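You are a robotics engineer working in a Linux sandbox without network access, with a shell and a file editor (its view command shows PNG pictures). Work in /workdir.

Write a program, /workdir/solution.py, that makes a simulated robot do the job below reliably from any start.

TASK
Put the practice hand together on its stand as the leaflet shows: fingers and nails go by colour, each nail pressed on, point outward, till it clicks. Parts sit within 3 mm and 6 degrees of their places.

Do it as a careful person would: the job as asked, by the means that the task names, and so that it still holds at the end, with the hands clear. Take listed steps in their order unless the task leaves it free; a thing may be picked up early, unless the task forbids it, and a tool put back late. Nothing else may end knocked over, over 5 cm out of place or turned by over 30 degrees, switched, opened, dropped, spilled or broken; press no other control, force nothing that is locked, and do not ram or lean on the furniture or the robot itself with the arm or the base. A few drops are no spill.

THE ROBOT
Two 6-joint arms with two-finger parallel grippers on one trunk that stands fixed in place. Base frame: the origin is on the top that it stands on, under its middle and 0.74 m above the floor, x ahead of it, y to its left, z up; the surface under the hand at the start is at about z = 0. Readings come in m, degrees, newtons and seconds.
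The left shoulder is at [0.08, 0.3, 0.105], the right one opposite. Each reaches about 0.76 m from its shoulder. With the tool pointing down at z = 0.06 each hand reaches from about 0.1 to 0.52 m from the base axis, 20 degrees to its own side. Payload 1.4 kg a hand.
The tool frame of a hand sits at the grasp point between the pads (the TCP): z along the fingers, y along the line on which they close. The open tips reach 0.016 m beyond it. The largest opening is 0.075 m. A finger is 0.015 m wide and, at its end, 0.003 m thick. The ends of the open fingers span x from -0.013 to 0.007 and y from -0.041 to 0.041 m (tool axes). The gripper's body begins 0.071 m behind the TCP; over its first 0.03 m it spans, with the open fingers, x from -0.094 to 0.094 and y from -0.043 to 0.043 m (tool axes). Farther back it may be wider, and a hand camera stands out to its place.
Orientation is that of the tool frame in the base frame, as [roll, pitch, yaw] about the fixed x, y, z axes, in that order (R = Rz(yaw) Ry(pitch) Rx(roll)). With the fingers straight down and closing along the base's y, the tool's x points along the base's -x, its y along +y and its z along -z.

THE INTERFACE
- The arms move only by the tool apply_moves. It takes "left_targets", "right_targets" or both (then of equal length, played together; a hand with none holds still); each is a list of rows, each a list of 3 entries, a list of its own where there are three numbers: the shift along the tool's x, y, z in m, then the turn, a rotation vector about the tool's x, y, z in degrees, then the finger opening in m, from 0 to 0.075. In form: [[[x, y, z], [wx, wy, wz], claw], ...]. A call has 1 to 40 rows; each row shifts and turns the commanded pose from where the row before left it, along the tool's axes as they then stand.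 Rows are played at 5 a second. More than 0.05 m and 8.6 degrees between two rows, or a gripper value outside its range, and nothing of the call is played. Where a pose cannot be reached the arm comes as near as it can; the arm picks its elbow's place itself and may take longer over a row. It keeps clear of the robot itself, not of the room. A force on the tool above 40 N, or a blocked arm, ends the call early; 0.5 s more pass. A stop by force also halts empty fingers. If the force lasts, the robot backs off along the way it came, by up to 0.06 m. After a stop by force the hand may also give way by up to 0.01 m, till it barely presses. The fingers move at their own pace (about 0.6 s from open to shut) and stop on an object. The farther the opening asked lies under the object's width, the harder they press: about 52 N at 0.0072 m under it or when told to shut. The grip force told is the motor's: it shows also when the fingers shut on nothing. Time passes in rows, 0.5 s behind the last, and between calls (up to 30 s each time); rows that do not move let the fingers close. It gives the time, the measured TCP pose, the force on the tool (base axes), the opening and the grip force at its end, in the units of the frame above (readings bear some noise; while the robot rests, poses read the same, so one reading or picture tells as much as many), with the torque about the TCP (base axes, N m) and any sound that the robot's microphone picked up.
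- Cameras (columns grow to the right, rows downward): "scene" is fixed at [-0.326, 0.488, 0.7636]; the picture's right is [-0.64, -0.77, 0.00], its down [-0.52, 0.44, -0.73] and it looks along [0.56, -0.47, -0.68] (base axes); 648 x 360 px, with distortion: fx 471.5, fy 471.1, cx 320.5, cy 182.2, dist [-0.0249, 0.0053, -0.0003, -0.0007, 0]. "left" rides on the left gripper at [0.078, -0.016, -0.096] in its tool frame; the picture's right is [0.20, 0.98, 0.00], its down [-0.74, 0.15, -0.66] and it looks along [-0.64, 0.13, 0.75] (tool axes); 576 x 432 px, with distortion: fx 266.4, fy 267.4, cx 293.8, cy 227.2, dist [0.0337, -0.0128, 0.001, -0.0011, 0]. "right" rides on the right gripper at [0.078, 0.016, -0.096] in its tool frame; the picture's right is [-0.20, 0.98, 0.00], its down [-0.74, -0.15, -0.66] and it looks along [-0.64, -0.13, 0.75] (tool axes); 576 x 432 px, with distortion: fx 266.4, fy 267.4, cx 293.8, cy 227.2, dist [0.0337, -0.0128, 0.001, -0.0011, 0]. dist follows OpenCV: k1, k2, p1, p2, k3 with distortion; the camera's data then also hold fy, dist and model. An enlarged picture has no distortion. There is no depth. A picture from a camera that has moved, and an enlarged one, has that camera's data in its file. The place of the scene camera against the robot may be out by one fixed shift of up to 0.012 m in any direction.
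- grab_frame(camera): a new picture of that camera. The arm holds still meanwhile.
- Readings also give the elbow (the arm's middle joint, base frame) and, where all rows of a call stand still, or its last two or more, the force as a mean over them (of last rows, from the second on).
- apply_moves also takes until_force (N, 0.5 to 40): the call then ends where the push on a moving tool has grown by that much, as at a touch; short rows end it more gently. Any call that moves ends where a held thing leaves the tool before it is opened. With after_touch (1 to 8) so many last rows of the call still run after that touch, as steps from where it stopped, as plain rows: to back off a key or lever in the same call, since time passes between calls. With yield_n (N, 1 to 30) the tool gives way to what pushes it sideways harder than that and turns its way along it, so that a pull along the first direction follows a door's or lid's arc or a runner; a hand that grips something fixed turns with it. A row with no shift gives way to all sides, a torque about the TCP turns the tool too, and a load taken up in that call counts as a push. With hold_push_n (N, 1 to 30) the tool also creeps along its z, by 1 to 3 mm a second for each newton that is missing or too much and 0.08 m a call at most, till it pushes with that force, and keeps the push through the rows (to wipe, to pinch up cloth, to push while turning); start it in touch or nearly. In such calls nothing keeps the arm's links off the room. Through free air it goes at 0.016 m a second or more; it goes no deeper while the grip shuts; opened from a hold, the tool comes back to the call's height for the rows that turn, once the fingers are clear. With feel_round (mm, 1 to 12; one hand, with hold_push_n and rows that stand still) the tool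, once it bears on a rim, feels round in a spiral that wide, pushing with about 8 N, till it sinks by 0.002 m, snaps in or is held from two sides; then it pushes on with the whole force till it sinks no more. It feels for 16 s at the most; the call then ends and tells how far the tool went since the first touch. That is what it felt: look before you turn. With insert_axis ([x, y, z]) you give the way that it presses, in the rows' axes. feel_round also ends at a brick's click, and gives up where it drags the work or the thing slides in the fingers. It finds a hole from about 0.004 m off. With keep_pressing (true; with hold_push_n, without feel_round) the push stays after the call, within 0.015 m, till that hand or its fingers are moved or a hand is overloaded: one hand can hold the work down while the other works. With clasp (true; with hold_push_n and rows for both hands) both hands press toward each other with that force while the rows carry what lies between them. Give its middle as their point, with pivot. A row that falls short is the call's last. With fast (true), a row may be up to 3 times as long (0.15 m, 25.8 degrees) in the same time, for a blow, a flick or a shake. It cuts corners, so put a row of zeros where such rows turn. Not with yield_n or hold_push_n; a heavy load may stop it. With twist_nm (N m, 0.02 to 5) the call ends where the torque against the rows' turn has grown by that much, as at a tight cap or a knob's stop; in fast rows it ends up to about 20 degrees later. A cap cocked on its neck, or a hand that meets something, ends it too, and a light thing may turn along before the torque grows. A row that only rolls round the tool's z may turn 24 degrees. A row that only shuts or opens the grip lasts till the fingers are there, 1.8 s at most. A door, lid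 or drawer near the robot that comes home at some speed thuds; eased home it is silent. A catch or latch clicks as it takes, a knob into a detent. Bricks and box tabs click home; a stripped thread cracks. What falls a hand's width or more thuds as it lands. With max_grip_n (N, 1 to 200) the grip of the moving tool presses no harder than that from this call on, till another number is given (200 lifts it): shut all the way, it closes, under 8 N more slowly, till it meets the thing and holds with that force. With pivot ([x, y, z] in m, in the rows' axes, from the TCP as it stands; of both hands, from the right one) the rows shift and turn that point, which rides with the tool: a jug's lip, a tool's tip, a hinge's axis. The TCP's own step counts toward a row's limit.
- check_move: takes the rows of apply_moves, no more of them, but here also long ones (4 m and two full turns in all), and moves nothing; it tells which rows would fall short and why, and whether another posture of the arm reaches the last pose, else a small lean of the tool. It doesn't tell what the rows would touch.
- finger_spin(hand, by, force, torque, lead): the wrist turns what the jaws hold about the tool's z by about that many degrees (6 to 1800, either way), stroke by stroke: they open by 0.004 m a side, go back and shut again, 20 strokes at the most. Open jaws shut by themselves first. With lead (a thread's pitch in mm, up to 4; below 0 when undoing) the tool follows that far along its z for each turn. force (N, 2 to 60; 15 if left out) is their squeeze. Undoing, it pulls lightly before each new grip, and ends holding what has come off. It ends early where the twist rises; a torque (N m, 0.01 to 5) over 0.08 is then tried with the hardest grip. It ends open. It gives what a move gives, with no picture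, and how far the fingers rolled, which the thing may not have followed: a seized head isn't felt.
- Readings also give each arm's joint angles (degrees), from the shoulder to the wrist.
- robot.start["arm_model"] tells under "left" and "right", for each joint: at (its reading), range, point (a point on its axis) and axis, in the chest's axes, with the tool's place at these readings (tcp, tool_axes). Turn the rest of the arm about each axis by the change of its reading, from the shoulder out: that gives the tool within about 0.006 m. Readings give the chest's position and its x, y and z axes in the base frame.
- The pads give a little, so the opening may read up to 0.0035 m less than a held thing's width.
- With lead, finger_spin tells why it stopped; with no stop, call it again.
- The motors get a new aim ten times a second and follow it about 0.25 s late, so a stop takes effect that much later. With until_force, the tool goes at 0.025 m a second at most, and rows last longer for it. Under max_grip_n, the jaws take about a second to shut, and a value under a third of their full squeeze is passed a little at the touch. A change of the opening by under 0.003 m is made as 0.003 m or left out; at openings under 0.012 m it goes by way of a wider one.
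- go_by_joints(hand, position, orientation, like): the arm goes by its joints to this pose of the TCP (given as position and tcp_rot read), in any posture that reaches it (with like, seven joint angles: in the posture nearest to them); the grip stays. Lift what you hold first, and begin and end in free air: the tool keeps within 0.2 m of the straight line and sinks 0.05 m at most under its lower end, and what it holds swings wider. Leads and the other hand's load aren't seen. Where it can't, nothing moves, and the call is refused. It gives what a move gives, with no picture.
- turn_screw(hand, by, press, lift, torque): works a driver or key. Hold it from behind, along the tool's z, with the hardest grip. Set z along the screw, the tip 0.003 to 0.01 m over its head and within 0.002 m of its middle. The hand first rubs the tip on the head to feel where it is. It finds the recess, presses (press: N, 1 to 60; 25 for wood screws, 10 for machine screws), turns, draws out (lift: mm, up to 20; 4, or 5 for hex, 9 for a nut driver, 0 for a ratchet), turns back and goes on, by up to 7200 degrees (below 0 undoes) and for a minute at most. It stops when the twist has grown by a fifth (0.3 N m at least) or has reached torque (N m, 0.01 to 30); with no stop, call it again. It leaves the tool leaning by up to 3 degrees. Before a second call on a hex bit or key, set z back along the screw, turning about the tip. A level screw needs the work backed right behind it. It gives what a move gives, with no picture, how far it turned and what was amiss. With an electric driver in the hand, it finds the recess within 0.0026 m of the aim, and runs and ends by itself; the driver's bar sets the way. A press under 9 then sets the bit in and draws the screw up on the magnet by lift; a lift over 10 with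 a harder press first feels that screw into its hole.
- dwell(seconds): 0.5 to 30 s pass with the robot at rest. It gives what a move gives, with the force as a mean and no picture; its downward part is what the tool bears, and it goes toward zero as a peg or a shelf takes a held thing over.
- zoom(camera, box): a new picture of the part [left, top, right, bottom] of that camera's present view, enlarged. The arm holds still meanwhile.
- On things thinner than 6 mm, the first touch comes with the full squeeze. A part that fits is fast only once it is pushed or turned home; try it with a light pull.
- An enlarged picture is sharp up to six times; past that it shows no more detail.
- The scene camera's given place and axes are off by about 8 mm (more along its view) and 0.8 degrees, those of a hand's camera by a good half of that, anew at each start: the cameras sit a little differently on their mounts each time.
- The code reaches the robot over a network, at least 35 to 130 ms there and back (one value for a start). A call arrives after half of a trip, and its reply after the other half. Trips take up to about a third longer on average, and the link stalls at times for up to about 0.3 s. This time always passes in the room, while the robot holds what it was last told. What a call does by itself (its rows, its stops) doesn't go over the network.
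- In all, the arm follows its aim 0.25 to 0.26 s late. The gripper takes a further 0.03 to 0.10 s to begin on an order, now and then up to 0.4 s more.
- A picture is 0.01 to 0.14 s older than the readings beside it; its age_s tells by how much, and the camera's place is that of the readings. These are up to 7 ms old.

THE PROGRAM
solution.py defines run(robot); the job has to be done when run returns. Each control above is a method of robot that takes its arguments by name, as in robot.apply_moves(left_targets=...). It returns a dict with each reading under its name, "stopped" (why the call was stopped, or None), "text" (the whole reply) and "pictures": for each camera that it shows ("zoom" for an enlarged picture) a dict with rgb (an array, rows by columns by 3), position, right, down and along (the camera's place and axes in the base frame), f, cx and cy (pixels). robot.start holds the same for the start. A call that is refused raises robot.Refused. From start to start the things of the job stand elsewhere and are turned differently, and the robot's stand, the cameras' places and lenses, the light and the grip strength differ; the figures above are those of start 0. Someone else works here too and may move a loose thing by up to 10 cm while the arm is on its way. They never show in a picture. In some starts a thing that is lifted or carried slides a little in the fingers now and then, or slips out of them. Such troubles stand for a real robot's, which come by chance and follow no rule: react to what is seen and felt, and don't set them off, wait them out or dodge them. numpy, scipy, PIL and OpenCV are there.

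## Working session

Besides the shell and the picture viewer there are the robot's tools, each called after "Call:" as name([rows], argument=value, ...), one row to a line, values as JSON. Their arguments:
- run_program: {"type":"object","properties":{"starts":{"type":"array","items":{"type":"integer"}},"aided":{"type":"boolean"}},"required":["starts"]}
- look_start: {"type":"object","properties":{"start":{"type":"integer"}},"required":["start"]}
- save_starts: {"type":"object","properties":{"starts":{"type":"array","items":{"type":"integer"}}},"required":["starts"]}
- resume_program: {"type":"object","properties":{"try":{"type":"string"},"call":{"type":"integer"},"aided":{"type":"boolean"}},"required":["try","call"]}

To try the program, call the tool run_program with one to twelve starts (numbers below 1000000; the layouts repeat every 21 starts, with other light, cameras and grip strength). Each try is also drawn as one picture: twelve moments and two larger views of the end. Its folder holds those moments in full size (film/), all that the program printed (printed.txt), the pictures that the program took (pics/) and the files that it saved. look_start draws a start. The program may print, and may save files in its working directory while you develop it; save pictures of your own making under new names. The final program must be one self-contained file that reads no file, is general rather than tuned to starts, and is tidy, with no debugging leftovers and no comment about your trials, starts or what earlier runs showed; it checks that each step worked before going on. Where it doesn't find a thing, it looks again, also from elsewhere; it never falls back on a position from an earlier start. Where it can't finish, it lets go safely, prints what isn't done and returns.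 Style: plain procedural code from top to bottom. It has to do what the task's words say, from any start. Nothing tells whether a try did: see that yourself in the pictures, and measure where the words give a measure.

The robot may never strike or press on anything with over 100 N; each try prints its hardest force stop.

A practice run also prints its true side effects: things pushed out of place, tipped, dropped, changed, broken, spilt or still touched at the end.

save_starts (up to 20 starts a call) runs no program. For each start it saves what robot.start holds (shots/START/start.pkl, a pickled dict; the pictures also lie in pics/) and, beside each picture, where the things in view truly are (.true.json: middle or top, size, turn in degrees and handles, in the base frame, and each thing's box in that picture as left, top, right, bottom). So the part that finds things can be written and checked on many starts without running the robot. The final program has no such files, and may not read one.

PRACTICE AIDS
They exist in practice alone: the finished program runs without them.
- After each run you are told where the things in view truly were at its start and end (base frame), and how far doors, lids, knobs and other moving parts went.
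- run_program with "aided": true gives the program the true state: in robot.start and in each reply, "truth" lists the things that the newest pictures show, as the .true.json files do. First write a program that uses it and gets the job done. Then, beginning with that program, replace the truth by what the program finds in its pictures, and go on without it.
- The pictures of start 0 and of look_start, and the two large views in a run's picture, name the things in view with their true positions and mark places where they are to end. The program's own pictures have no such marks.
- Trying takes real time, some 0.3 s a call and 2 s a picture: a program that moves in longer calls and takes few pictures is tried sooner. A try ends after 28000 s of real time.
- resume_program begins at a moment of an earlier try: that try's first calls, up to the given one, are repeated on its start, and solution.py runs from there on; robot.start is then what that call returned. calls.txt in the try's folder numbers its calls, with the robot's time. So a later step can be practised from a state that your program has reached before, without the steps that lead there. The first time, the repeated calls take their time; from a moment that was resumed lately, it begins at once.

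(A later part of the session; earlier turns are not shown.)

```bash
cd /workdir && ls && wc -l src/*.py && cat solution.py | head -80
```

```text
__pycache__
ba1.py
ba2.py
ba3.py
ba4.py
ba5.py
ba6.py
build.py
cal1.py
cal2.py
col1.py
core.py
dev.py
e1.py
e2.py
ed.py
ex.py
g1.py
g2.py
hx.py
kin.py
lab.py
lg.sh
ls2.py
ls_truth.py
m_fing.py
m_nail.py
m_nail2.py
m_palm.py
m_palm2.py
m_stand.py
mock.py
mont.py
off.py
p1.py
p2.py
p3.py
p4.py
p5.py
pics
pr1.py
r2.py
r_fing.py
refine.py
rp1.py
runs
shots
sol_chain.py
sol_palm.py
solution.py
src
src_033
src_old1
src_old2
src_old3
start0
sv1.py
t1.py
t2.py
t3.py
t4.py
t5.py
t6.py
t7.py
t8.py
v
  136 src/10_geometry.py
  180 src/20_shapes.py
  100 src/30_arm.py
  125 src/40_filter.py
  264 src/50_seeing.py
  187 src/60_moving.py
  184 src/70_room.py
   57 src/75_finding.py
  134 src/80_planning.py
  248 src/85_handling.py
  153 src/86_helping.py
   53 src/90_job.py
   62 src/95_run.py
 1883 total
import sys; sys.path.insert(0,'/workdir')
from e2 import *
def run(robot):
    job=restore(robot,'036_start6/ck42.pkl');hull_table(job);b=job.palm;find(job,b)
    for op,down,lo,hi in ((.024,6,35,55),(.02,10,35,50)):
        try:rake(job,b,op,down,(-.025,.045,0),lo=lo,hi=hi)
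        except Setback as s:say('SETBACK',s)
```

```bash
cd /workdir && cat src/10_geometry.py src/20_shapes.py src/30_arm.py
```

```text
"""Put the practice hand together on its stand: palm, then fingers, then nails.

Poses are 4x4 matrices in metres. One Kalman filter holds the arms' joint errors, the
cameras' mounts and the poses of all things; every picture of a known shape refines it.
"""
from types import SimpleNamespace as Record

import cv2
import numpy as np
from scipy.interpolate import PchipInterpolator
from scipy.ndimage import grey_dilation
from scipy.spatial import ConvexHull
from scipy.spatial.transform import Rotation

MM = 0.001
DEG = np.pi / 180
X, Y, Z = 0, 1, 2
UP = np.array([0.0, 0.0, 1.0])


class Setback(Exception):
    """A step did not go as planned. The job looks again and goes on from what it finds."""


# ---------------------------------------------------------------- geometry

def shift(x=0.0, y=0.0, z=0.0):
    x, y, z = np.broadcast_arrays(x, y, z)
    pose = np.tile(np.eye(4), x.shape + (1, 1))
    pose[..., :3, 3] = np.stack([x, y, z], -1)
    return pose


def spin(axis, angle):
    angle = np.asarray(angle, float)
    pose = np.tile(np.eye(4), angle.shape + (1, 1))
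    a, b = (axis + 1) % 3, (axis + 2) % 3
    pose[..., a, a] = pose[..., b, b] = np.cos(angle)
    pose[..., b, a] = np.sin(angle)
    pose[..., a, b] = -pose[..., b, a]
    return pose


def frame(axes, origin):
    pose = np.eye(4)
    pose[:3, :3], pose[:3, 3] = axes, origin
    return pose


def inverse(pose):
    return np.linalg.inv(pose)


def carry(pose, points):
    """Points (n x 3) seen from the frame that the pose, or each of many poses, is given in."""
    return np.asarray(points, float) @ np.swapaxes(pose[..., :3, :3], -1, -2) + pose[..., None, :3, 3]


def nudged(pose, step):
    """The pose shifted and turned about its own origin by a six-vector in the outer axes."""
    step = np.asarray(step, float)
    turn = Rotation.from_rotvec(step[..., 3:].reshape(-1, 3)).as_matrix().reshape(step.shape[:-1] + (3, 3))
    result = pose + np.zeros(step.shape[:-1] + (4, 4))
    result[..., :3, :3] = turn @ pose[..., :3, :3]
    result[..., :3, 3] += step[..., :3]
    return result


def step_between(start, end):
    """The six-vector that nudges start into end."""
    turn = end[..., :3, :3] @ np.swapaxes(start[..., :3, :3], -1, -2)
    turn = Rotation.from_matrix(turn.reshape(-1, 3, 3)).as_rotvec().reshape(turn.shape[:-2] + (3,))
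    return np.concatenate([end[..., :3, 3] - start[..., :3, 3], turn], -1)


def raised(pose, height):
    return shift(z=height) @ pose


def heading(pose):
    """How far the pose's y axis is turned from the base's y axis, seen from above."""
    return np.arctan2(-pose[..., 0, 1], pose[..., 1, 1])


def length(vectors):
    return np.linalg.norm(vectors, axis=-1)


def dot(first, second):
    return (first * second).sum(-1, keepdims=True)


def unit(vectors):
    return vectors / np.maximum(length(vectors), 1e-12)[..., None]


def combinations(*ranges):
    return [values.ravel() for values in np.meshgrid(*ranges, indexing="ij")]


def ring(x, y, z, radius, count=20):
    angles = np.arange(count) * 2 * np.pi / count
    return np.c_[x + radius * np.cos(angles), y + radius * np.sin(angles), np.full(count, z)]


def box(xs, ys, zs):
    return np.stack(combinations(xs, ys, zs), -1).astype(float)


def prism(corners, bottom, top):
    return np.array([(x, y, z) for x, y in np.asarray(corners)[:, :2] for z in (bottom, top)], float)


def solid(corners):
    """The faces of the convex hull of corners in mm, as rows of outward normal and offset in m."""
    return np.unique(ConvexHull(np.asarray(corners) * MM).equations.round(6), axis=0)


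def gap_to(faces, points):
    """About how far points lie outside a solid; below zero inside it."""
    return (points @ faces[:, :3].T + faces[:, 3]).max(-1)


def gap_to_solids(solids, points):
    return np.min([gap_to(faces, points) for faces in solids], 0)


def hides(faces, eye, points, margin):
    """Whether a solid, grown by margin, lies between the eye and each point."""
    start = faces[:, :3] @ eye + faces[:, 3] - margin
    slope = (points - eye) @ faces[:, :3].T
    reach = -start / np.where(np.abs(slope) < 1e-12, 1e-12, slope)
    enters = np.where(slope < 0, reach, 0).max(-1)
    leaves = np.where(slope >= 0, reach, np.inf).min(-1)
    return (enters < leaves) & (enters < 1)


# ---------------------------------------------------------------- shapes
# Sizes in this section are in mm. A shape has solids, for sight lines and clearance, and
# marks: convex outlines that show in a picture as a step of a known tone.

COLOURS = ("red", "yellow", "green", "blue", "purple")
TONES = {"red": (2, -1, -1), "yellow": (1, 1, -2), "green": (-3, 2, 1), "blue": (-1, 0, 1),
         "purple": (1, -2, 1), "skin": (3, -1, -2), "dark": (-1, -1, -1), "bright": (1, 1, 1)}

PLATE_TOP = 12
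PIN_TOP = 29
HOLDER_TOP = 5
POST_TOP = 20
PIN_MIDDLE = (8.5, -40.0)
HOLES = (-19.1, 19.1)
PALM_TOP = 21.1
WRIST_WIDTH = 47.9
DOTS = {"red": (-33.14, -1.46, 20.35), "yellow": (-26.42, 42.51, 20.1), "green": (-8.06, 47.89, 21.9),
        "blue": (10.03, 45.22, 21.9), "purple": (26.14, 35.76, 20.65)}
SOCKETS = {"red": (-45.2, 4.97, 62.2), "yellow": (-31.77, 55.55, 22.2), "green": (-9.13, 61.6, 4.5),
           "blue": (13.03, 58.64, -12.8), "purple": (33.43, 47.48, -32.0)}
SLOT_PLACES = {"red": 46.0, "yellow": 66.1, "green": 75.3, "blue": 68.25, "purple": 52.0}
FINGER_WIDTHS = {"red": 17.8, "yellow": 17.3, "green": 17.3, "blue": 17.15, "purple": 16.4}
BED_TOP = 9.15
TAB_MIDDLE = -3.5
TAB_DEPTH = 5.8
TAB_WIDTH = 3


def mark(corners, tone, count, noise=0.1, keep=None):
    return Record(corners=np.asarray(corners, float) * MM, tone=unit(np.array(TONES[tone], float)),
                  count=count, noise=noise * MM, keep=keep)


def shape(solids, marks):
    parts = [np.asarray(part, float) * MM for part in solids]
    corners = np.vstack(parts)
    size = length(np.ptp(corners, axis=0))
    filled = np.vstack([start + share * (part - start) for part in parts for start in part[::max(len(part) // 6, 1)]
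                        for share in (0.25, 0.5, 0.75, 1)])
    filled = filled[np.argsort(filled[:, Z], kind="stable")]
    spaced = np.unique(np.round(filled / (size / 9)), axis=0, return_index=True)[1]
    return Record(solids=[solid(part) for part in solids], parts=parts, marks=marks,
                  corners=corners[ConvexHull(corners).vertices], points=filled[spaced])


def middle_of(body):
    return (body.shape.corners.min(0) + body.shape.corners.max(0)) / 2


def radius_of(body):
    return length(body.shape.corners - middle_of(body)).max()


def stand_shape():
    rim = np.vstack([ring(x, y, 0, 20) for x in (-87.5, 87.5) for y in (-106.5, 106.5)])
    plate = prism(rim, 0, PLATE_TOP - 0.5)
    x, y = PIN_MIDDLE
    pins = [box((x - 3.5, x + 3.5), (y + at - 3.5, y + at + 3.5), (PLATE_TOP, PIN_TOP - 2)) for at in HOLES]
    heads = [np.vstack([ring(x, y + at, PIN_TOP, 2.6), ring(x, y + at, PIN_TOP - 1.5, 4)]) for at in HOLES]
    return shape([plate] + pins, [mark(plate, "dark", 200, 0.6)] + [mark(head, "bright", 16, 0.3) for head in heads])


def holder_shape():
    plate = box((-110, 110), (-22, 22), (0, HOLDER_TOP))
    posts = [box((x - 4.5, x + 4.5), (-11, 4), (HOLDER_TOP, POST_TOP)) for x in range(-88, 89, 44)]
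    return shape([plate] + posts, [mark(plate, "bright", 80, 0.6)])


def leaflet_shape():
    """A card folded like a tent, with its print toward -y."""
    return shape([[(x, y, z) for x in (-210, 210) for y, z in ((-96.5, 0), (96.5, 0), (-3, 265), (3, 265))]], [])


def trunk_shape():
    """The robot's post with the space behind it, and the foot and plate of each arm."""
    post = [prism(ring(0, 0, 0, 24), 0, 900), prism(ring(0, 0, 0, 46), 0, 60), box((-300, -90), (-200, 200), (0, 900))]
    feet = [prism(ring(60, y, 0, 45), 0, 110) for y in (-300, 300)]
    plates = [box((20, 100), (y - 102, y + 102), (0, 20)) for y in (-300, 300)]
    return shape(post + feet + plates, [])


def palm_shape(width=WRIST_WIDTH):
    """The palm is soft: it is as much narrower as its wrist is squeezed."""
    wrist = box((-22.3, 22.3), (-74.5, -30), (0, 18))
    back = prism([(23, -33), (33, -21), (41, 46), (32, 57), (10, 67), (-14, 68), (-39, 58), (-40, 22), (-23, -33)], 0, 18)
    heel = prism([(-23, -33), (-57, 4), (-51, 14), (-40, 22), (0, 0)], 0, 18)
    squeeze = (min(width / WRIST_WIDTH, 1), 1, 1)
    dots = [mark(ring(*DOTS[colour], 4.06) * squeeze, colour, 16) for colour in COLOURS]
    holes = [mark(ring(0, y, PALM_TOP, 4.5) * squeeze, "dark", 16, 0.2) for y in HOLES]
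    return shape([part * squeeze for part in (wrist, back, heel)], dots + holes)


def finger_section(y, width, top, insets):
    levels = (0, 0.08, 0.25, 0.5, 0.7, 0.85, 0.95, 1)
    return [(side * (width / 2 - inset), y, level * top) for level, inset in zip(levels, insets) for side in (-1, 1)]


def finger_shape(colour):
    """The origin lies under the ball's middle, with y toward the tip."""
    slot = SLOT_PLACES[colour]
    levels = ((0, 5.2), (2, 5.75), (5, 6.1), (8, 6.25), (10, 6.35), (12, 6.2), (14, 5.4), (15.3, 3.6), (16, 0.5))
    ball = np.vstack([ring(0, 0, z, radius, 24) for z, radius in levels])
    neck = box((-4.1, 4.1), (4, 16), (0, 12))
    rounded, flat = (2.2, 1, 0.2, 0, 0.33, 1.3, 2.95, 4.85), (1.8, 1.15, 0.4, 0, 0, 0, 0.13, 2.05)
    body = finger_section(16, FINGER_WIDTHS[colour], 15.35, rounded) + finger_section(slot - 10.5, 16.9, 15.35, rounded)
    nose = ((-10.5, 16.05), (3, 16.1), (7, 15.05), (9.5, 12.5), (11.1, 5.65))
    tip = [corner for y, width in nose for corner in finger_section(slot + y, width, BED_TOP, flat)]
    return shape([ball, neck, body, tip], [
        mark(ball, colour, 32, 0.15, lambda at: at[:, Y] < 3.5 * MM),
        mark(box((-1.95, 1.95), (slot - 4.75, slot + 4.75), (BED_TOP - 0.3,)), "dark", 28),
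        mark(body, "skin", 40, 0.25, lambda at: np.abs(at[:, Y] / MM - (slot + 5.5) / 2) < (slot - 30) / 2),
        mark(tip, "skin", 40, 0.15, lambda at: at[:, Y] > (slot - 9) * MM)])


def nail_shell(steps, arcs):
    """Points on a nail's shell. The origin is the middle of its rim, with y toward the point."""
    stations = (0, 0.04, 0.12, 0.3, 0.55, 0.75, 0.9, 1)
    half_widths = (2.32, 5.04, 6.94, 7.65, 7.67, 7.01, 5.47, 2.65)
    heights = (2.7, 4.91, 5.96, 6.37, 6.06, 5.73, 4.97, 2.97)
    along = (1 - np.cos(np.linspace(0, np.pi, steps)))[:, None] / 2
    around = np.linspace(-np.pi / 2, np.pi / 2, arcs)
    x = PchipInterpolator(stations, half_widths)(along) * np.sin(around)
    z = PchipInterpolator(stations, heights)(along) * np.abs(np.cos(around)) ** 0.65
    return np.stack(np.broadcast_arrays(x, 27.7 * (along - 0.5), z), -1).reshape(-1, 3)


def nail_shape(colour):
    tab = box((-TAB_WIDTH / 2, TAB_WIDTH / 2), (TAB_MIDDLE - 4.2, TAB_MIDDLE + 4.2), (-TAB_DEPTH, 0))
    return shape([nail_shell(7, 5), tab], [mark(nail_shell(19, 13), colour, 72, 0.12)])


def seat_on_stand():
    return shift(PIN_MIDDLE[X] * MM, PIN_MIDDLE[Y] * MM, PLATE_TOP * MM)


def seat_on_palm(colour):
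    x, y, angle = SOCKETS[colour]
    return shift(x * MM, y * MM) @ spin(Z, angle * DEG)


def seat_on_finger(colour):
    return shift(0, (SLOT_PLACES[colour] - TAB_MIDDLE) * MM, BED_TOP * MM)


# A jaw's outline in the tool frame, as x, distance from its inner face, and z: down the outer
# edge on the camera's side, round the tip, and back up the slanted edge.
JAW_OUTLINE = np.array([(7.77, 15.38, -34), (7.48, 10.52, -22), (7.24, 7.13, -13.25), (6.93, 5.52, -3),
                        (7.07, 2.33, 13.96), (6, 0, 14.47), (-5.2, -0.19, 13.74), (-26.9, 0.54, -11),
                        (-48.35, 2.11, -35)])
JAW_SLICES = ((14.3, -5, 2.3), (-3, -20, 5.5), (-13, -29, 7.2), (-34, -48, 15.4), (-71, -80, 24))
JAW_FRONT = 7.2
TIP = np.array([0, 0, 15.5]) * MM
WIDE_OPEN = 0.075
HOUSING = box((-94, 6), (-43, 43), (-130, -71))
GRIPPER_POINTS = np.vstack([box(np.linspace(-94, 6, 7), np.linspace(-45, 45, 7), (-71,)),
                            box((-94, -69, -44, -19, 6), (-45, -22, 0, 22, 45), (-105,)),
                            box((30, 55), (-20, 0, 20), (-110,)), box((72, 94), (-38, -19, 0, 19, 38), (-74,)),
                            box((110,), (-38, -19, 0, 19, 38), (-92, -115))]) * MM


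def jaw_solids(opening):
    """The gripper's housing, and each jaw as a stack of wedges."""
    return [solid(HOUSING)] + [solid([(x, side * (opening / 2 / MM + y), z) for z, back, thick in pair
                                      for x in (back, JAW_FRONT) for y in (0, thick)])
                               for side in (-1, 1) for pair in zip(JAW_SLICES, JAW_SLICES[1:])]


def jaw_points(opening):
    """Points round both jaws, closest together at their ends."""
    depths, backs, thicknesses = np.array(JAW_SLICES[::-1], float).T
    levels = ((TIP[Z] / MM, 4), (11.5, 2), (7, 3), (2, 2), (-4, 3), (-12, 2), (-22, 3), (-34, 2), (-52, 3))
    points = [(x, side * (opening / 2 / MM + y), z) for z, count in levels
              for x in np.linspace(np.interp(z, depths, backs), JAW_FRONT, count)
              for y in (0, np.interp(z, depths, thicknesses)) for side in (-1, 1)]
    return np.array(points) * MM


BLADE = np.array([(x, side * np.interp(z, (-34, -13, 14.3), (15.4, 7.2, 2.3)), z) for z in (14.3, 8, 2, -4, -11, -18, -26)
                  for x in (np.interp(z, (-34, 14.3), (-48, -5)), JAW_FRONT) for side in (-1, 1)]) * MM

# ---------------------------------------------------------------- arm model

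UPPER_ARM = 0.264
FOREARM = (0.245, 0.06)
WRIST = 0.074
SHOULDER_OUT = 0.02
SHOULDER_HEIGHT = 0.105
FLANGE = spin(Y, np.pi / 2) @ shift(0.044, 0, 0.1663)
JOINT_LOW = np.array([-140, -22, 24, -84, -82, -114]) * DEG
JOINT_HIGH = np.array([140, 105, 142, 84, 82, 114]) * DEG
JOINT_RESERVE = 3 * DEG
LOOKOUT = np.array([0, -10, 70, 80, 0, 0]) * DEG
PERCH = np.array([0, -10, 48, 80, 0, 0]) * DEG
DOWN = spin(Y, np.pi)
LINK_RADIUS = 0.05
STIFFNESS = np.array([80, 80, 80, 10, 10, 10])
MASSES = (1.47, 0.98, 0.47, 0.40, 0.5)
# By joint: its give per N m of load, the play that the load takes up, the play that it trails by,
# how far its aim usually leads it, the band round that in which friction holds it, and the spread
# of its fixed and of its passing error.
GIVE = np.array([0, 0.05, 0, 0.37, 0.38, 0]) * DEG
LOADED_PLAY = np.array([0, 0, 0, 0.1, 0.12, 0]) * DEG
TRAILING_PLAY = np.array([0.17, 0.03, 0.02, 0.02, 0.05, 0.03]) * DEG
USUAL_LEAD = np.array([0, -0.1, -0.3, 0.2, 0, 0]) * DEG
FRICTION_BAND = np.array([0.2, 0.55, 0.35, 0.3, 0.37, 0.29]) * DEG
BIAS_SPREAD = np.array([0.7, 0.8, 0.9, 2.5, 1.8, 2.5]) * DEG
SLACK_SPREAD = np.array([0.06, 0.04, 0.05, 0.1, 0.1, 0.2]) * DEG
USUAL_FOOTING = np.array([0, 0, -1.2 * MM, 0, -0.74 * DEG, 0])
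FOOTING_SPREAD = np.array([15 * MM, 2.5 * MM, 3 * MM, 0.4 * DEG, 0.4 * DEG, 0])


def links(base, q):
    """The frames of shoulder, elbow, wrist, neck and tool at joint angles q (... x 6)."""
    q = np.moveaxis(np.asarray(q), -1, 0)
    shoulder = base @ spin(Z, q[0]) @ shift(SHOULDER_OUT) @ spin(Y, q[1])
    elbow = shoulder @ shift(z=UPPER_ARM) @ spin(Y, q[2] - np.pi / 2)
    wrist = elbow @ shift(FOREARM[0], 0, FOREARM[1]) @ spin(Y, q[3])
    neck = wrist @ shift(WRIST) @ spin(Z, -q[4])
    return shoulder, elbow, wrist, neck, neck @ spin(X, q[5]) @ FLANGE


def joints_for(base, tool):
    """Joint angles that put the tool at a pose, or at each of many; NaN where it is too far."""
    neck = inverse(base) @ tool @ inverse(FLANGE)
    out = neck[..., :3, 3]
    swing = np.arctan2(out[..., Y], out[..., X])
    axes = spin(Z, -swing) @ neck
    pitch = np.arctan2(-axes[..., 2, 0], axes[..., 0, 0])
    pitch = np.where(pitch < -np.pi / 2, pitch + 2 * np.pi, pitch)
    radius = length(out[..., :2]) - SHOULDER_OUT - WRIST * np.cos(pitch)
    height = out[..., Z] + WRIST * np.sin(pitch)
    forearm = np.hypot(*FOREARM)
    cosine = (radius ** 2 + height ** 2 - UPPER_ARM ** 2 - forearm ** 2) / (2 * UPPER_ARM * forearm)
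    bend = np.where(np.abs(cosine) < 1, np.arccos(np.clip(cosine, -1, 1)), np.nan)
    lean = np.arctan2(radius, height) - np.arctan2(forearm * np.sin(bend), UPPER_ARM + forearm * np.cos(bend))
    elbow = bend + np.arctan2(FOREARM[1], FOREARM[0])
    return np.stack([swing, lean, elbow, pitch + np.pi / 2 - lean - elbow,
                     np.arcsin(np.clip(-axes[..., 1, 0], -1, 1)),
                     np.arctan2(-axes[..., 1, 2], axes[..., 1, 1])], -1)


def joint_room(q):
    """How far the tightest joint is from its limit; below zero beyond it."""
    return np.nan_to_num(np.minimum(q - JOINT_LOW, JOINT_HIGH - q).min(-1), nan=-1.0)


def droop(base, q):
    """How far each joint gives under the arm's own weight."""
    shoulder, elbow, wrist, neck, tool = links(base, q)
    places = [pose[..., :3, 3] for pose in (shoulder, elbow, wrist, neck)]
    middles = [(places[0] + places[1]) / 2, (places[1] + places[2]) / 2, 0.2 * places[2] + 0.8 * places[3],
               places[3] + 0.01 * tool[..., :3, Z], places[3] + 0.08 * tool[..., :3, Z]]
    axes = [shoulder[..., :3, Y]] * 3 + [-neck[..., :3, Z]]
    torques = np.zeros(np.shape(q))
    for joint, (place, axis) in enumerate(zip(places, axes)):
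        lever = sum(mass * (middle - place) for mass, middle in zip(MASSES[joint:], middles[joint:]))
        torques[..., joint + 1] = (np.cross(lever, (0, 0, -9.81)) * axis).sum(-1)
    return GIVE * torques + LOADED_PLAY * np.tanh(torques / 0.05)


def joint_errors(arm, q, errors):
    """True minus read joint angles. An arm's errors are six biases, six slacks and a nudge of its base."""
    return errors[..., :6] + errors[..., 6:12] + droop(arm.base, q) + TRAILING_PLAY * arm.play


def true_links(arm, q, errors=None):
    """Where an arm's links truly are when its joints read q."""
    errors = arm.errors if errors is None else errors
    return links(nudged(arm.base, errors[..., 12:]), q + joint_errors(arm, q, errors))


def tool_pose(arm, errors=None):
    return true_links(arm, arm.q, errors)[-1]


def readings_for(arm, tool):
    """What the joints have to read for the tool truly to be at a pose."""
    q = joints_for(nudged(arm.base, arm.errors[12:]), tool)
    return q - joint_errors(arm, q, arm.errors)
```

```bash
cd /workdir && cat src/40_filter.py src/50_seeing.py
```

```text
# ---------------------------------------------------------------- what is known, and how well

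def claim_slots(job, spreads):
    """Make room in the filter for more unknowns."""
    first = len(job.covariance)
    job.covariance = np.pad(job.covariance, (0, len(spreads)))
    slots = np.arange(first, first + len(spreads))
    job.covariance[slots, slots] = np.square(spreads)
    return slots


def new_body(job, name, kind, form=None, colour=None):
    """Something with a pose: in the base frame, or in the tool frame while a hand has it."""
    body = Record(name=name, kind=kind, shape=form, colour=colour, pose=None, hand=None, seen=False,
                  seated=False, clicked=False, parent=None, seat=None, slots=claim_slots(job, np.zeros(6)))
    job.bodies.append(body)
    return body


def spread(x, y, z, about_x, about_y, about_z):
    """Standard deviations of a pose, given in mm and degrees."""
    return np.array([x * MM, y * MM, z * MM, about_x * DEG, about_y * DEG, about_z * DEG])


def certainty(*deviations):
    """The information matrix for standard deviations of a pose in mm and degrees."""
    return np.diag(spread(*deviations) ** -2)


def assume(job, body, pose, spreads, hand=None):
    """Forget what was known of a body's pose and begin anew from a guess."""
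    body.pose, body.hand = pose, hand
    job.covariance[body.slots, :] = job.covariance[:, body.slots] = 0
    job.covariance[body.slots, body.slots] = np.square(spreads)


def loosen(job, body, spreads, about=None):
    """Allow that a body has shifted, and turned about its origin or about a point in its outer frame."""
    changes = np.diag(spreads)
    if about is not None:
        changes[:, :3] += np.cross(changes[:, 3:], body.pose[:3, 3] - about)
    job.covariance[np.ix_(body.slots, body.slots)] += changes.T @ changes


def place_of(body, changes=None):
    """A body's pose in the base frame, if need be for each row of changes to the unknowns."""
    pose = body.pose if changes is None else nudged(body.pose, changes[..., body.slots])
    if body.hand is None:
        return pose
    errors = None if changes is None else body.hand.errors + changes[..., body.hand.slots]
    return tool_pose(body.hand, errors) @ pose


def slopes_of(job, pose_for):
    """A pose that depends on the unknowns, and its slopes by them (6 x unknowns)."""
    poses = pose_for(np.vstack([np.zeros(len(job.covariance)), 1e-6 * np.eye(len(job.covariance))]))
    return poses[0], step_between(poses[0], poses[1:]).T / 1e-6


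def rebase(job, body, pose_for, spreads, hand=None):
    """Give a body a pose that follows from other unknowns, keeping the ties between them."""
    pose, slopes = slopes_of(job, pose_for)
    ties = slopes @ job.covariance
    job.covariance[body.slots, :] = ties
    job.covariance[:, body.slots] = ties.T
    job.covariance[np.ix_(body.slots, body.slots)] = ties @ slopes.T + np.diag(np.square(spreads))
    body.pose, body.hand = pose, hand


def attach(job, body, arm, spreads):
    rebase(job, body, lambda changes: inverse(place_of(arm.jaws, changes)) @ place_of(body, changes), spreads, arm)
    arm.load = body


def detach(job, arm, spreads):
    body, arm.load = arm.load, None
    body.seen = False
    if body.kind == "palm":
        body.shape = palm_shape()
    rebase(job, body, lambda changes: place_of(body, changes), spreads)


def sighting(job, camera, body):
    """A body's expected pose before a camera, with its slopes and covariance."""
    pose, slopes = slopes_of(job, lambda changes: inverse(place_of(camera, changes)) @ place_of(body, changes))
    return pose, slopes, slopes @ job.covariance @ slopes.T + 1e-12 * np.eye(6)


def apply_changes(job, changes):
    for arm in job.arms:
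        arm.errors = arm.errors + changes[arm.slots]
    for body in job.bodies:
        if body.pose is not None:
            body.pose = nudged(body.pose, changes[body.slots])


def learn(job, camera, body, seen, information):
    """Take in a body's pose before a camera, known with this information matrix."""
    total = np.zeros(len(job.covariance))
    for _ in range(3):
        expected, slopes, prior = sighting(job, camera, body)
        gain = job.covariance @ slopes.T @ np.linalg.solve(np.eye(6) + information @ prior, information)
        changes = gain @ (step_between(expected, seen) + slopes @ total) - total
        apply_changes(job, changes)
        total += changes
    job.covariance -= gain @ slopes @ job.covariance
    job.covariance = (job.covariance + job.covariance.T) / 2


def note_joints(job, arm, path):
    """Follow an arm along read joint angles; what was learnt of its slack fades as it moves."""
    path = np.vstack([arm.q, path])
    for turns in np.diff(path, axis=0):
        arm.play = np.clip(arm.play - turns / (0.15 * DEG), -1, 1)
    moved = np.maximum(np.abs(path - arm.q).max(0) - 0.06 * DEG, 0)
    kept = np.exp(-moved / (4 * DEG) - moved.sum() / (60 * DEG))
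    slots = arm.slots[6:12]
    arm.errors[6:12] *= kept
    job.covariance[slots, :] *= kept[:, None]
    job.covariance[:, slots] *= kept
    job.covariance[slots, slots] += (1 - kept ** 2) * SLACK_SPREAD ** 2
    job.covariance[arm.slots[:6], arm.slots[:6]] += (0.015 * DEG) ** 2 * moved.sum()
    arm.q = path[-1]


# ---------------------------------------------------------------- pictures

def picture_pose(picture):
    left, _, right = np.linalg.svd(np.array([picture["right"], picture["down"], picture["along"]]).T)
    return frame(left @ right, picture["position"])


def take_view(job, camera, window=None):
    """An undistorted picture of a window of a camera's view, or of all of it."""
    window = [0, 0, *camera.size] if window is None else window
    reply = listen(job, job.robot.zoom(camera=camera.name, box=[int(round(edge)) for edge in window]))
    picture = reply["pictures"]["zoom"]
    if camera.hand:
        read = picture_pose(picture) @ inverse(camera.nominal)
        note_joints(job, camera.hand, joints_for(camera.hand.base, read))
    image = cv2.GaussianBlur(picture["rgb"].astype(np.float32) / 255, (0, 0), 0.7)
    return Record(camera=camera, image=image, focal=picture["f"], centre=np.array([picture["cx"], picture["cy"]]),
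                  size=np.array(image.shape[1::-1]), pose=place_of(camera))


def project(lens, points):
    """Pixels of points that are given in the frame of a camera or view."""
    return points[..., :2] / np.maximum(points[..., 2:], 1e-3) * lens.focal + lens.centre


def pixels_of(view, points):
    return project(view, carry(inverse(view.pose), points))


def within(lens, pixels, border=2):
    return ((pixels > border) & (pixels < lens.size - 1 - border)).all(-1)


def view_of(job, camera, points, margin):
    """A picture enlarged on points in the base frame, with a margin in m round them."""
    seen = carry(inverse(place_of(camera)), points)
    pixels = np.clip(project(camera, seen), 0, camera.size)
    low, high = pixels.min(0), pixels.max(0)
    border = margin * camera.focal / max(seen[:, Z].mean(), 0.05)
    half = camera.size / 2 * np.clip(((high - low + 2 * border) / camera.size).max(), 1 / 6, 1)
    middle = np.clip((low + high) / 2, half, camera.size - half)
    return take_view(job, camera, [*(middle - half), *(middle + half)])


def sample(image, pixels):
    """An image's values at any array of pixel places."""
    flat = pixels.reshape(-1, 2).astype(np.float32)
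    padded = np.pad(flat, ((0, -len(flat) % 1024), (0, 0))).reshape(-1, 1024, 2)
    values = cv2.remap(image, padded, None, cv2.INTER_LINEAR, borderMode=cv2.BORDER_REPLICATE)
    return values.reshape((-1,) + image.shape[2:])[:len(flat)].reshape(pixels.shape[:-1] + image.shape[2:])


def solids_of(body):
    return jaw_solids(body.hand.opening) if body.kind == "jaws" else body.shape.solids


def in_sight(job, eye, points, ignored=(), margin=0.4 * MM):
    """Whether no known thing lies between an eye and each point, all in the base frame."""
    clear = np.ones(len(points), bool)
    for body in job.bodies:
        if body.kind == "camera" or body.pose is None or any(body is other for other in ignored):
            continue
        back = inverse(place_of(body))
        local_eye, local = carry(back, [eye])[0], carry(back, points)
        short = local + unit(local_eye - local) * (1.2 * MM + 3 * margin)
        for faces in solids_of(body):
            clear &= ~hides(faces, local_eye, short, margin)
    return clear


# ---------------------------------------------------------------- fitting shapes to pictures

def hull_outline(view, pose, part):
    """Evenly spaced points round a mark's outline, in the body's frame, and their outward normals."""
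    pixels = project(view, carry(pose, part.corners))
    order = cv2.convexHull(pixels.astype(np.float32), returnPoints=False)[:, 0]
    following = np.roll(order, -1)
    sides = pixels[following] - pixels[order]
    ends = np.cumsum(length(sides))
    places = (np.arange(part.count) + 0.5) / part.count * ends[-1]
    side = np.searchsorted(ends, places)
    share = 1 - (ends[side] - places) / np.maximum(length(sides[side]), 1e-9)
    depths = carry(pose, part.corners)[:, Z]
    near, far = depths[order[side]], depths[following[side]]
    share = (share * near / (share * near + (1 - share) * far))[:, None]
    points = part.corners[order[side]] * (1 - share) + part.corners[following[side]] * share
    kept = part.keep(points) if part.keep else np.ones(len(points), bool)
    return points[kept], unit(sides[side][kept, ::-1] * (1, -1))


def jaw_outline(view, pose, arm):
    counts = (5, 4, 4, 8, 2, 4, 7, 7)
    points, ahead = [], []
    for side in (-1, 1):
        corners = JAW_OUTLINE * MM * (1, side, 1) + (0, side * arm.opening / 2, 0)
        face_shows = arm.opening > 0.03 and arm.opening / 2 - side * arm.camera.nominal[Y, 3] > 0.012
        for start, end, count in zip(corners, corners[1:], counts if face_shows else counts[:5]):
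            points += [start + (end - start) * (k + 0.5) / count for k in range(count)]
            ahead += [unit(end - start) * 0.1 * MM] * count
    points = np.array(points)
    along = unit(project(view, carry(pose, points + ahead)) - project(view, carry(pose, points)))
    return points, along[:, ::-1] * (1, -1)


def outline(job, view, body, pose):
    """The points of a body's marks that should show in a view, with normal, tone and noise of each."""
    if body.kind == "jaws":
        points, normals = jaw_outline(view, pose, body.hand)
        tones, noise = np.zeros((len(points), 3)), np.full(len(points), 0.15 * MM)
        shows = np.ones(len(points), bool)
    else:
        parts = [hull_outline(view, pose, part) for part in body.shape.marks]
        counts = [len(part[0]) for part in parts]
        points, normals = (np.vstack(column) for column in zip(*parts))
        tones = np.repeat([part.tone for part in body.shape.marks], counts, 0)
        noise = np.repeat([part.noise for part in body.shape.marks], counts)
        eye = inverse(pose)[:3, 3]
        shows = in_sight(job, view.pose[:3, 3], carry(view.pose @ pose, points), [body])
        for faces in body.shape.solids:
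            shows &= ~hides(faces, eye, points + unit(eye - points) * MM, -0.5 * MM)
    seen = carry(pose, points)
    shows &= within(view, project(view, seen), 4) & (seen[:, Z] > 0.03)
    return Record(points=points[shows], normals=normals[shows], tones=tones[shows], noise=noise[shows])


def find_edges(view, pixels, line, reach):
    """For each outline point, how far along its normal the best fitting edge lies, and its strength."""
    stride = max(0.5, reach.max() / 24)
    offsets = np.arange(-reach.max() - 2 * stride, reach.max() + 2.5 * stride, stride)
    across = pixels[:, None] + offsets[:, None] * line.normals[:, None]
    along = line.normals[:, None, ::-1] * (1, -1)
    profiles = sum(sample(view.image, across + side * along) for side in (-1.5, 0, 1.5)) / 3
    inner, outer, offsets = profiles[:, :-4], profiles[:, 4:], offsets[2:-2]
    ratio = np.log((inner + 0.04) / (outer + 0.04))
    match = (unit(ratio) * line.tones[:, None]).sum(-1)
    match = np.where(line.tones.any(-1)[:, None], np.clip(3 * match - 0.2, 0, 1), 1)
    strength = length(np.sqrt(inner + 0.02) - np.sqrt(outer + 0.02)) * match
    favoured = strength * np.exp(-0.7 * (offsets / reach[:, None]) ** 2) * (np.abs(offsets) <= reach[:, None])
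    best = np.clip(favoured.argmax(1), 1, len(offsets) - 2)
    before, peak, after = (strength[np.arange(len(best)), best + k] for k in (-1, 0, 1))
    fine = np.clip((before - after) / np.minimum(2 * (before - 2 * peak + after), -1e-6), -1, 1)
    return offsets[best] + stride * fine, peak


def pixel_slopes(view, pose, points):
    """Pixels of a body's points and their slopes by a nudge of its pose (points x 2 x 6)."""
    pixels = project(view, carry(nudged(pose, np.vstack([np.zeros(6), 1e-6 * np.eye(6)])), points))
    return pixels[0], np.moveaxis(pixels[1:] - pixels[0], 0, -1) / 1e-6


def best_offset(view, pixels, line, radius):
    """The shift in the picture, up to a radius, that lays an outline best on edges."""
    stride = max(1.0, radius / 14)
    shifts = np.stack(combinations(*[np.arange(-radius, radius + stride, stride)] * 2), -1)
    image = np.log(cv2.GaussianBlur(view.image, (0, 0), stride) + 0.04)
    places, out = pixels + shifts[:, None], (1 + stride) * line.normals
    ratio = sample(image, places - out) - sample(image, places + out)
    steps = np.where(line.tones.any(-1), (ratio * line.tones).sum(-1), length(ratio))
    score = np.clip(steps, -0.1, 0.4).mean(1) * np.exp(-0.15 * (length(shifts) / radius) ** 2)
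    return shifts[score.argmax()]


def fit_outline(job, view, body, expected, prior, start=None):
    """Fit a body's pose before the camera to the edges in a view, within what was expected."""
    pose, pull = expected if start is None else start, np.linalg.inv(prior)
    line = outline(job, view, body, pose)
    if len(line.points) < 12:
        return None
    if start is None:
        pixels, slopes = pixel_slopes(view, pose, line.points)
        middle = slopes.mean(0)
        scatter = middle @ prior @ middle.T
        offset = best_offset(view, pixels, line, np.clip(3.5 * np.sqrt(np.linalg.eigvalsh(scatter)[-1]), 4, 90))
        pose = nudged(pose, prior @ middle.T @ np.linalg.solve(scatter + np.eye(2), offset))
    for reach in (2.5, 1.6, 1.0, 0.7, 0.5, 0.5):
        line = outline(job, view, body, pose)
        if len(line.points) < 12:
            return None
        scale = view.focal / carry(pose, line.points)[:, Z]
        noise = np.hypot(line.noise * scale, 0.4)
        pixels = project(view, carry(pose, line.points))
        offsets, strength = find_edges(view, pixels, line, np.maximum(reach * MM * scale, 3 * noise))
        targets = pixels + offsets[:, None] * line.normals
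        trust = np.clip((strength - 0.015) / 0.05, 0, 1)
        for _ in range(3):
            pixels, slopes = pixel_slopes(view, pose, line.points)
            slopes = (slopes * line.normals[..., None]).sum(1)
            misses = ((targets - pixels) * line.normals).sum(1)
            weights = trust / (1 + (misses / (noise * 4 * reach)) ** 2) ** 2 / noise ** 2 / 4
            # A blurred edge may lie a little inside or outside the true one, all round alike.
            shared = weights @ slopes / (weights.sum() + (body.kind == "jaws") * 1e9 + 1 / 0.5 ** 2)
            information = (slopes - shared).T @ (weights[:, None] * slopes)
            urge = (slopes - shared).T @ (weights * misses)
            pose = nudged(pose, np.linalg.solve(information + pull, urge - pull @ step_between(expected, pose)))
    away = step_between(expected, pose)
    information = information + 1e-4 * pull
    agree = (trust > 0.25) & (np.abs(misses) < 2.5 * noise)
    return Record(pose=pose, information=information, seen=nudged(pose, np.linalg.solve(information, pull @ away)),
                  surprise=np.sqrt(away @ pull @ away), match=agree.mean(), count=agree.sum(), middle=carry(pose, line.points).mean(0),
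                  quality=np.mean(trust * np.exp(-0.5 * (misses / noise) ** 2)))


def tempered(fit):
    """A fit's information, with the errors that no number of edge points averages out."""
    sight = unit(fit.middle)
    errors = np.diag(spread(0.1, 0.1, 0.1, 0.25, 0.25, 0.25))
    errors[:, :3] += np.cross(errors[:, 3:], fit.pose[:3, 3] - fit.middle)
    errors = np.vstack([errors, np.r_[0.006 * length(fit.middle) * sight, 0, 0, 0]])
    return np.linalg.solve(np.eye(6) + fit.information @ errors.T @ errors, fit.information)


def observe(job, view, body, least_match=0.55):
    """Look for a body in a view where it is expected; if it is there, learn from it."""
    view.pose = place_of(view.camera)
    expected, _, prior = sighting(job, view.camera, body)
    fit = fit_outline(job, view, body, expected, prior)
    if fit is None or fit.match < least_match or fit.surprise > 10 * fit.match:
        return False
    if fit.surprise > 4:
        loosen(job, body, (fit.surprise - 4) * (spread(1, 1, 1, 1, 1, 1) if body.hand else spread(1.5, 1.5, 0, 0, 0, 0.7)))
    learn(job, view.camera, body, fit.seen, tempered(fit))
    view.pose = place_of(view.camera)
    return True


def corners_of(body):
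    return carry(place_of(body), body.shape.corners)


def doubt_of(job, camera, body):
    """How far off a body may be from where a camera expects it, in m."""
    return np.sqrt(np.trace(sighting(job, camera, body)[2][:2, :2]))


def marks_in_view(job, camera, body):
    view = Record(**{**vars(camera), "pose": place_of(camera)})
    return outline(job, view, body, inverse(view.pose) @ place_of(body))


def look_at(job, camera, body, **limits):
    """Take a picture of those marks of a body that should show, and learn from it if they do."""
    marks = marks_in_view(job, camera, body).points
    points = carry(place_of(body), marks) if len(marks) >= 12 else corners_of(body)
    return observe(job, view_of(job, camera, points, 5 * MM + 3 * doubt_of(job, camera, body)), body, **limits)


def calibrate_camera(job, arm):
    """Find where a hand's camera sits, from how its own jaws look at three openings."""
    window = np.array([0.26, 0.28, 0.76, 0.78]) * np.tile(arm.camera.size, 2)
    for opening in (0.02, 0.045, WIDE_OPEN):
        set_opening(job, arm, opening)
        view = take_view(job, arm.camera, window)
        expected, _, prior = sighting(job, arm.camera, arm.jaws)
        line = outline(job, view, arm.jaws, expected)
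        span = np.linspace(-1, 1, 25) * np.clip(3 * np.sqrt(np.trace(prior[:3, :3]) / 3), 1.5 * MM, 16 * MM)
        trials = shift(*combinations(span, span, span)) @ expected
        image = cv2.GaussianBlur(np.sqrt(view.image.mean(2)), (0, 0), 2.5)
        pixels = project(view, carry(trials, line.points))
        steps = np.abs(sample(image, pixels + 4 * line.normals) - sample(image, pixels - 4 * line.normals))
        fit = fit_outline(job, view, arm.jaws, expected, prior, trials[np.minimum(steps, 0.15).sum(1).argmax()])
        if fit and fit.match > 0.6 and fit.surprise < 6:
            learn(job, arm.camera, arm.jaws, fit.seen, fit.information)
```

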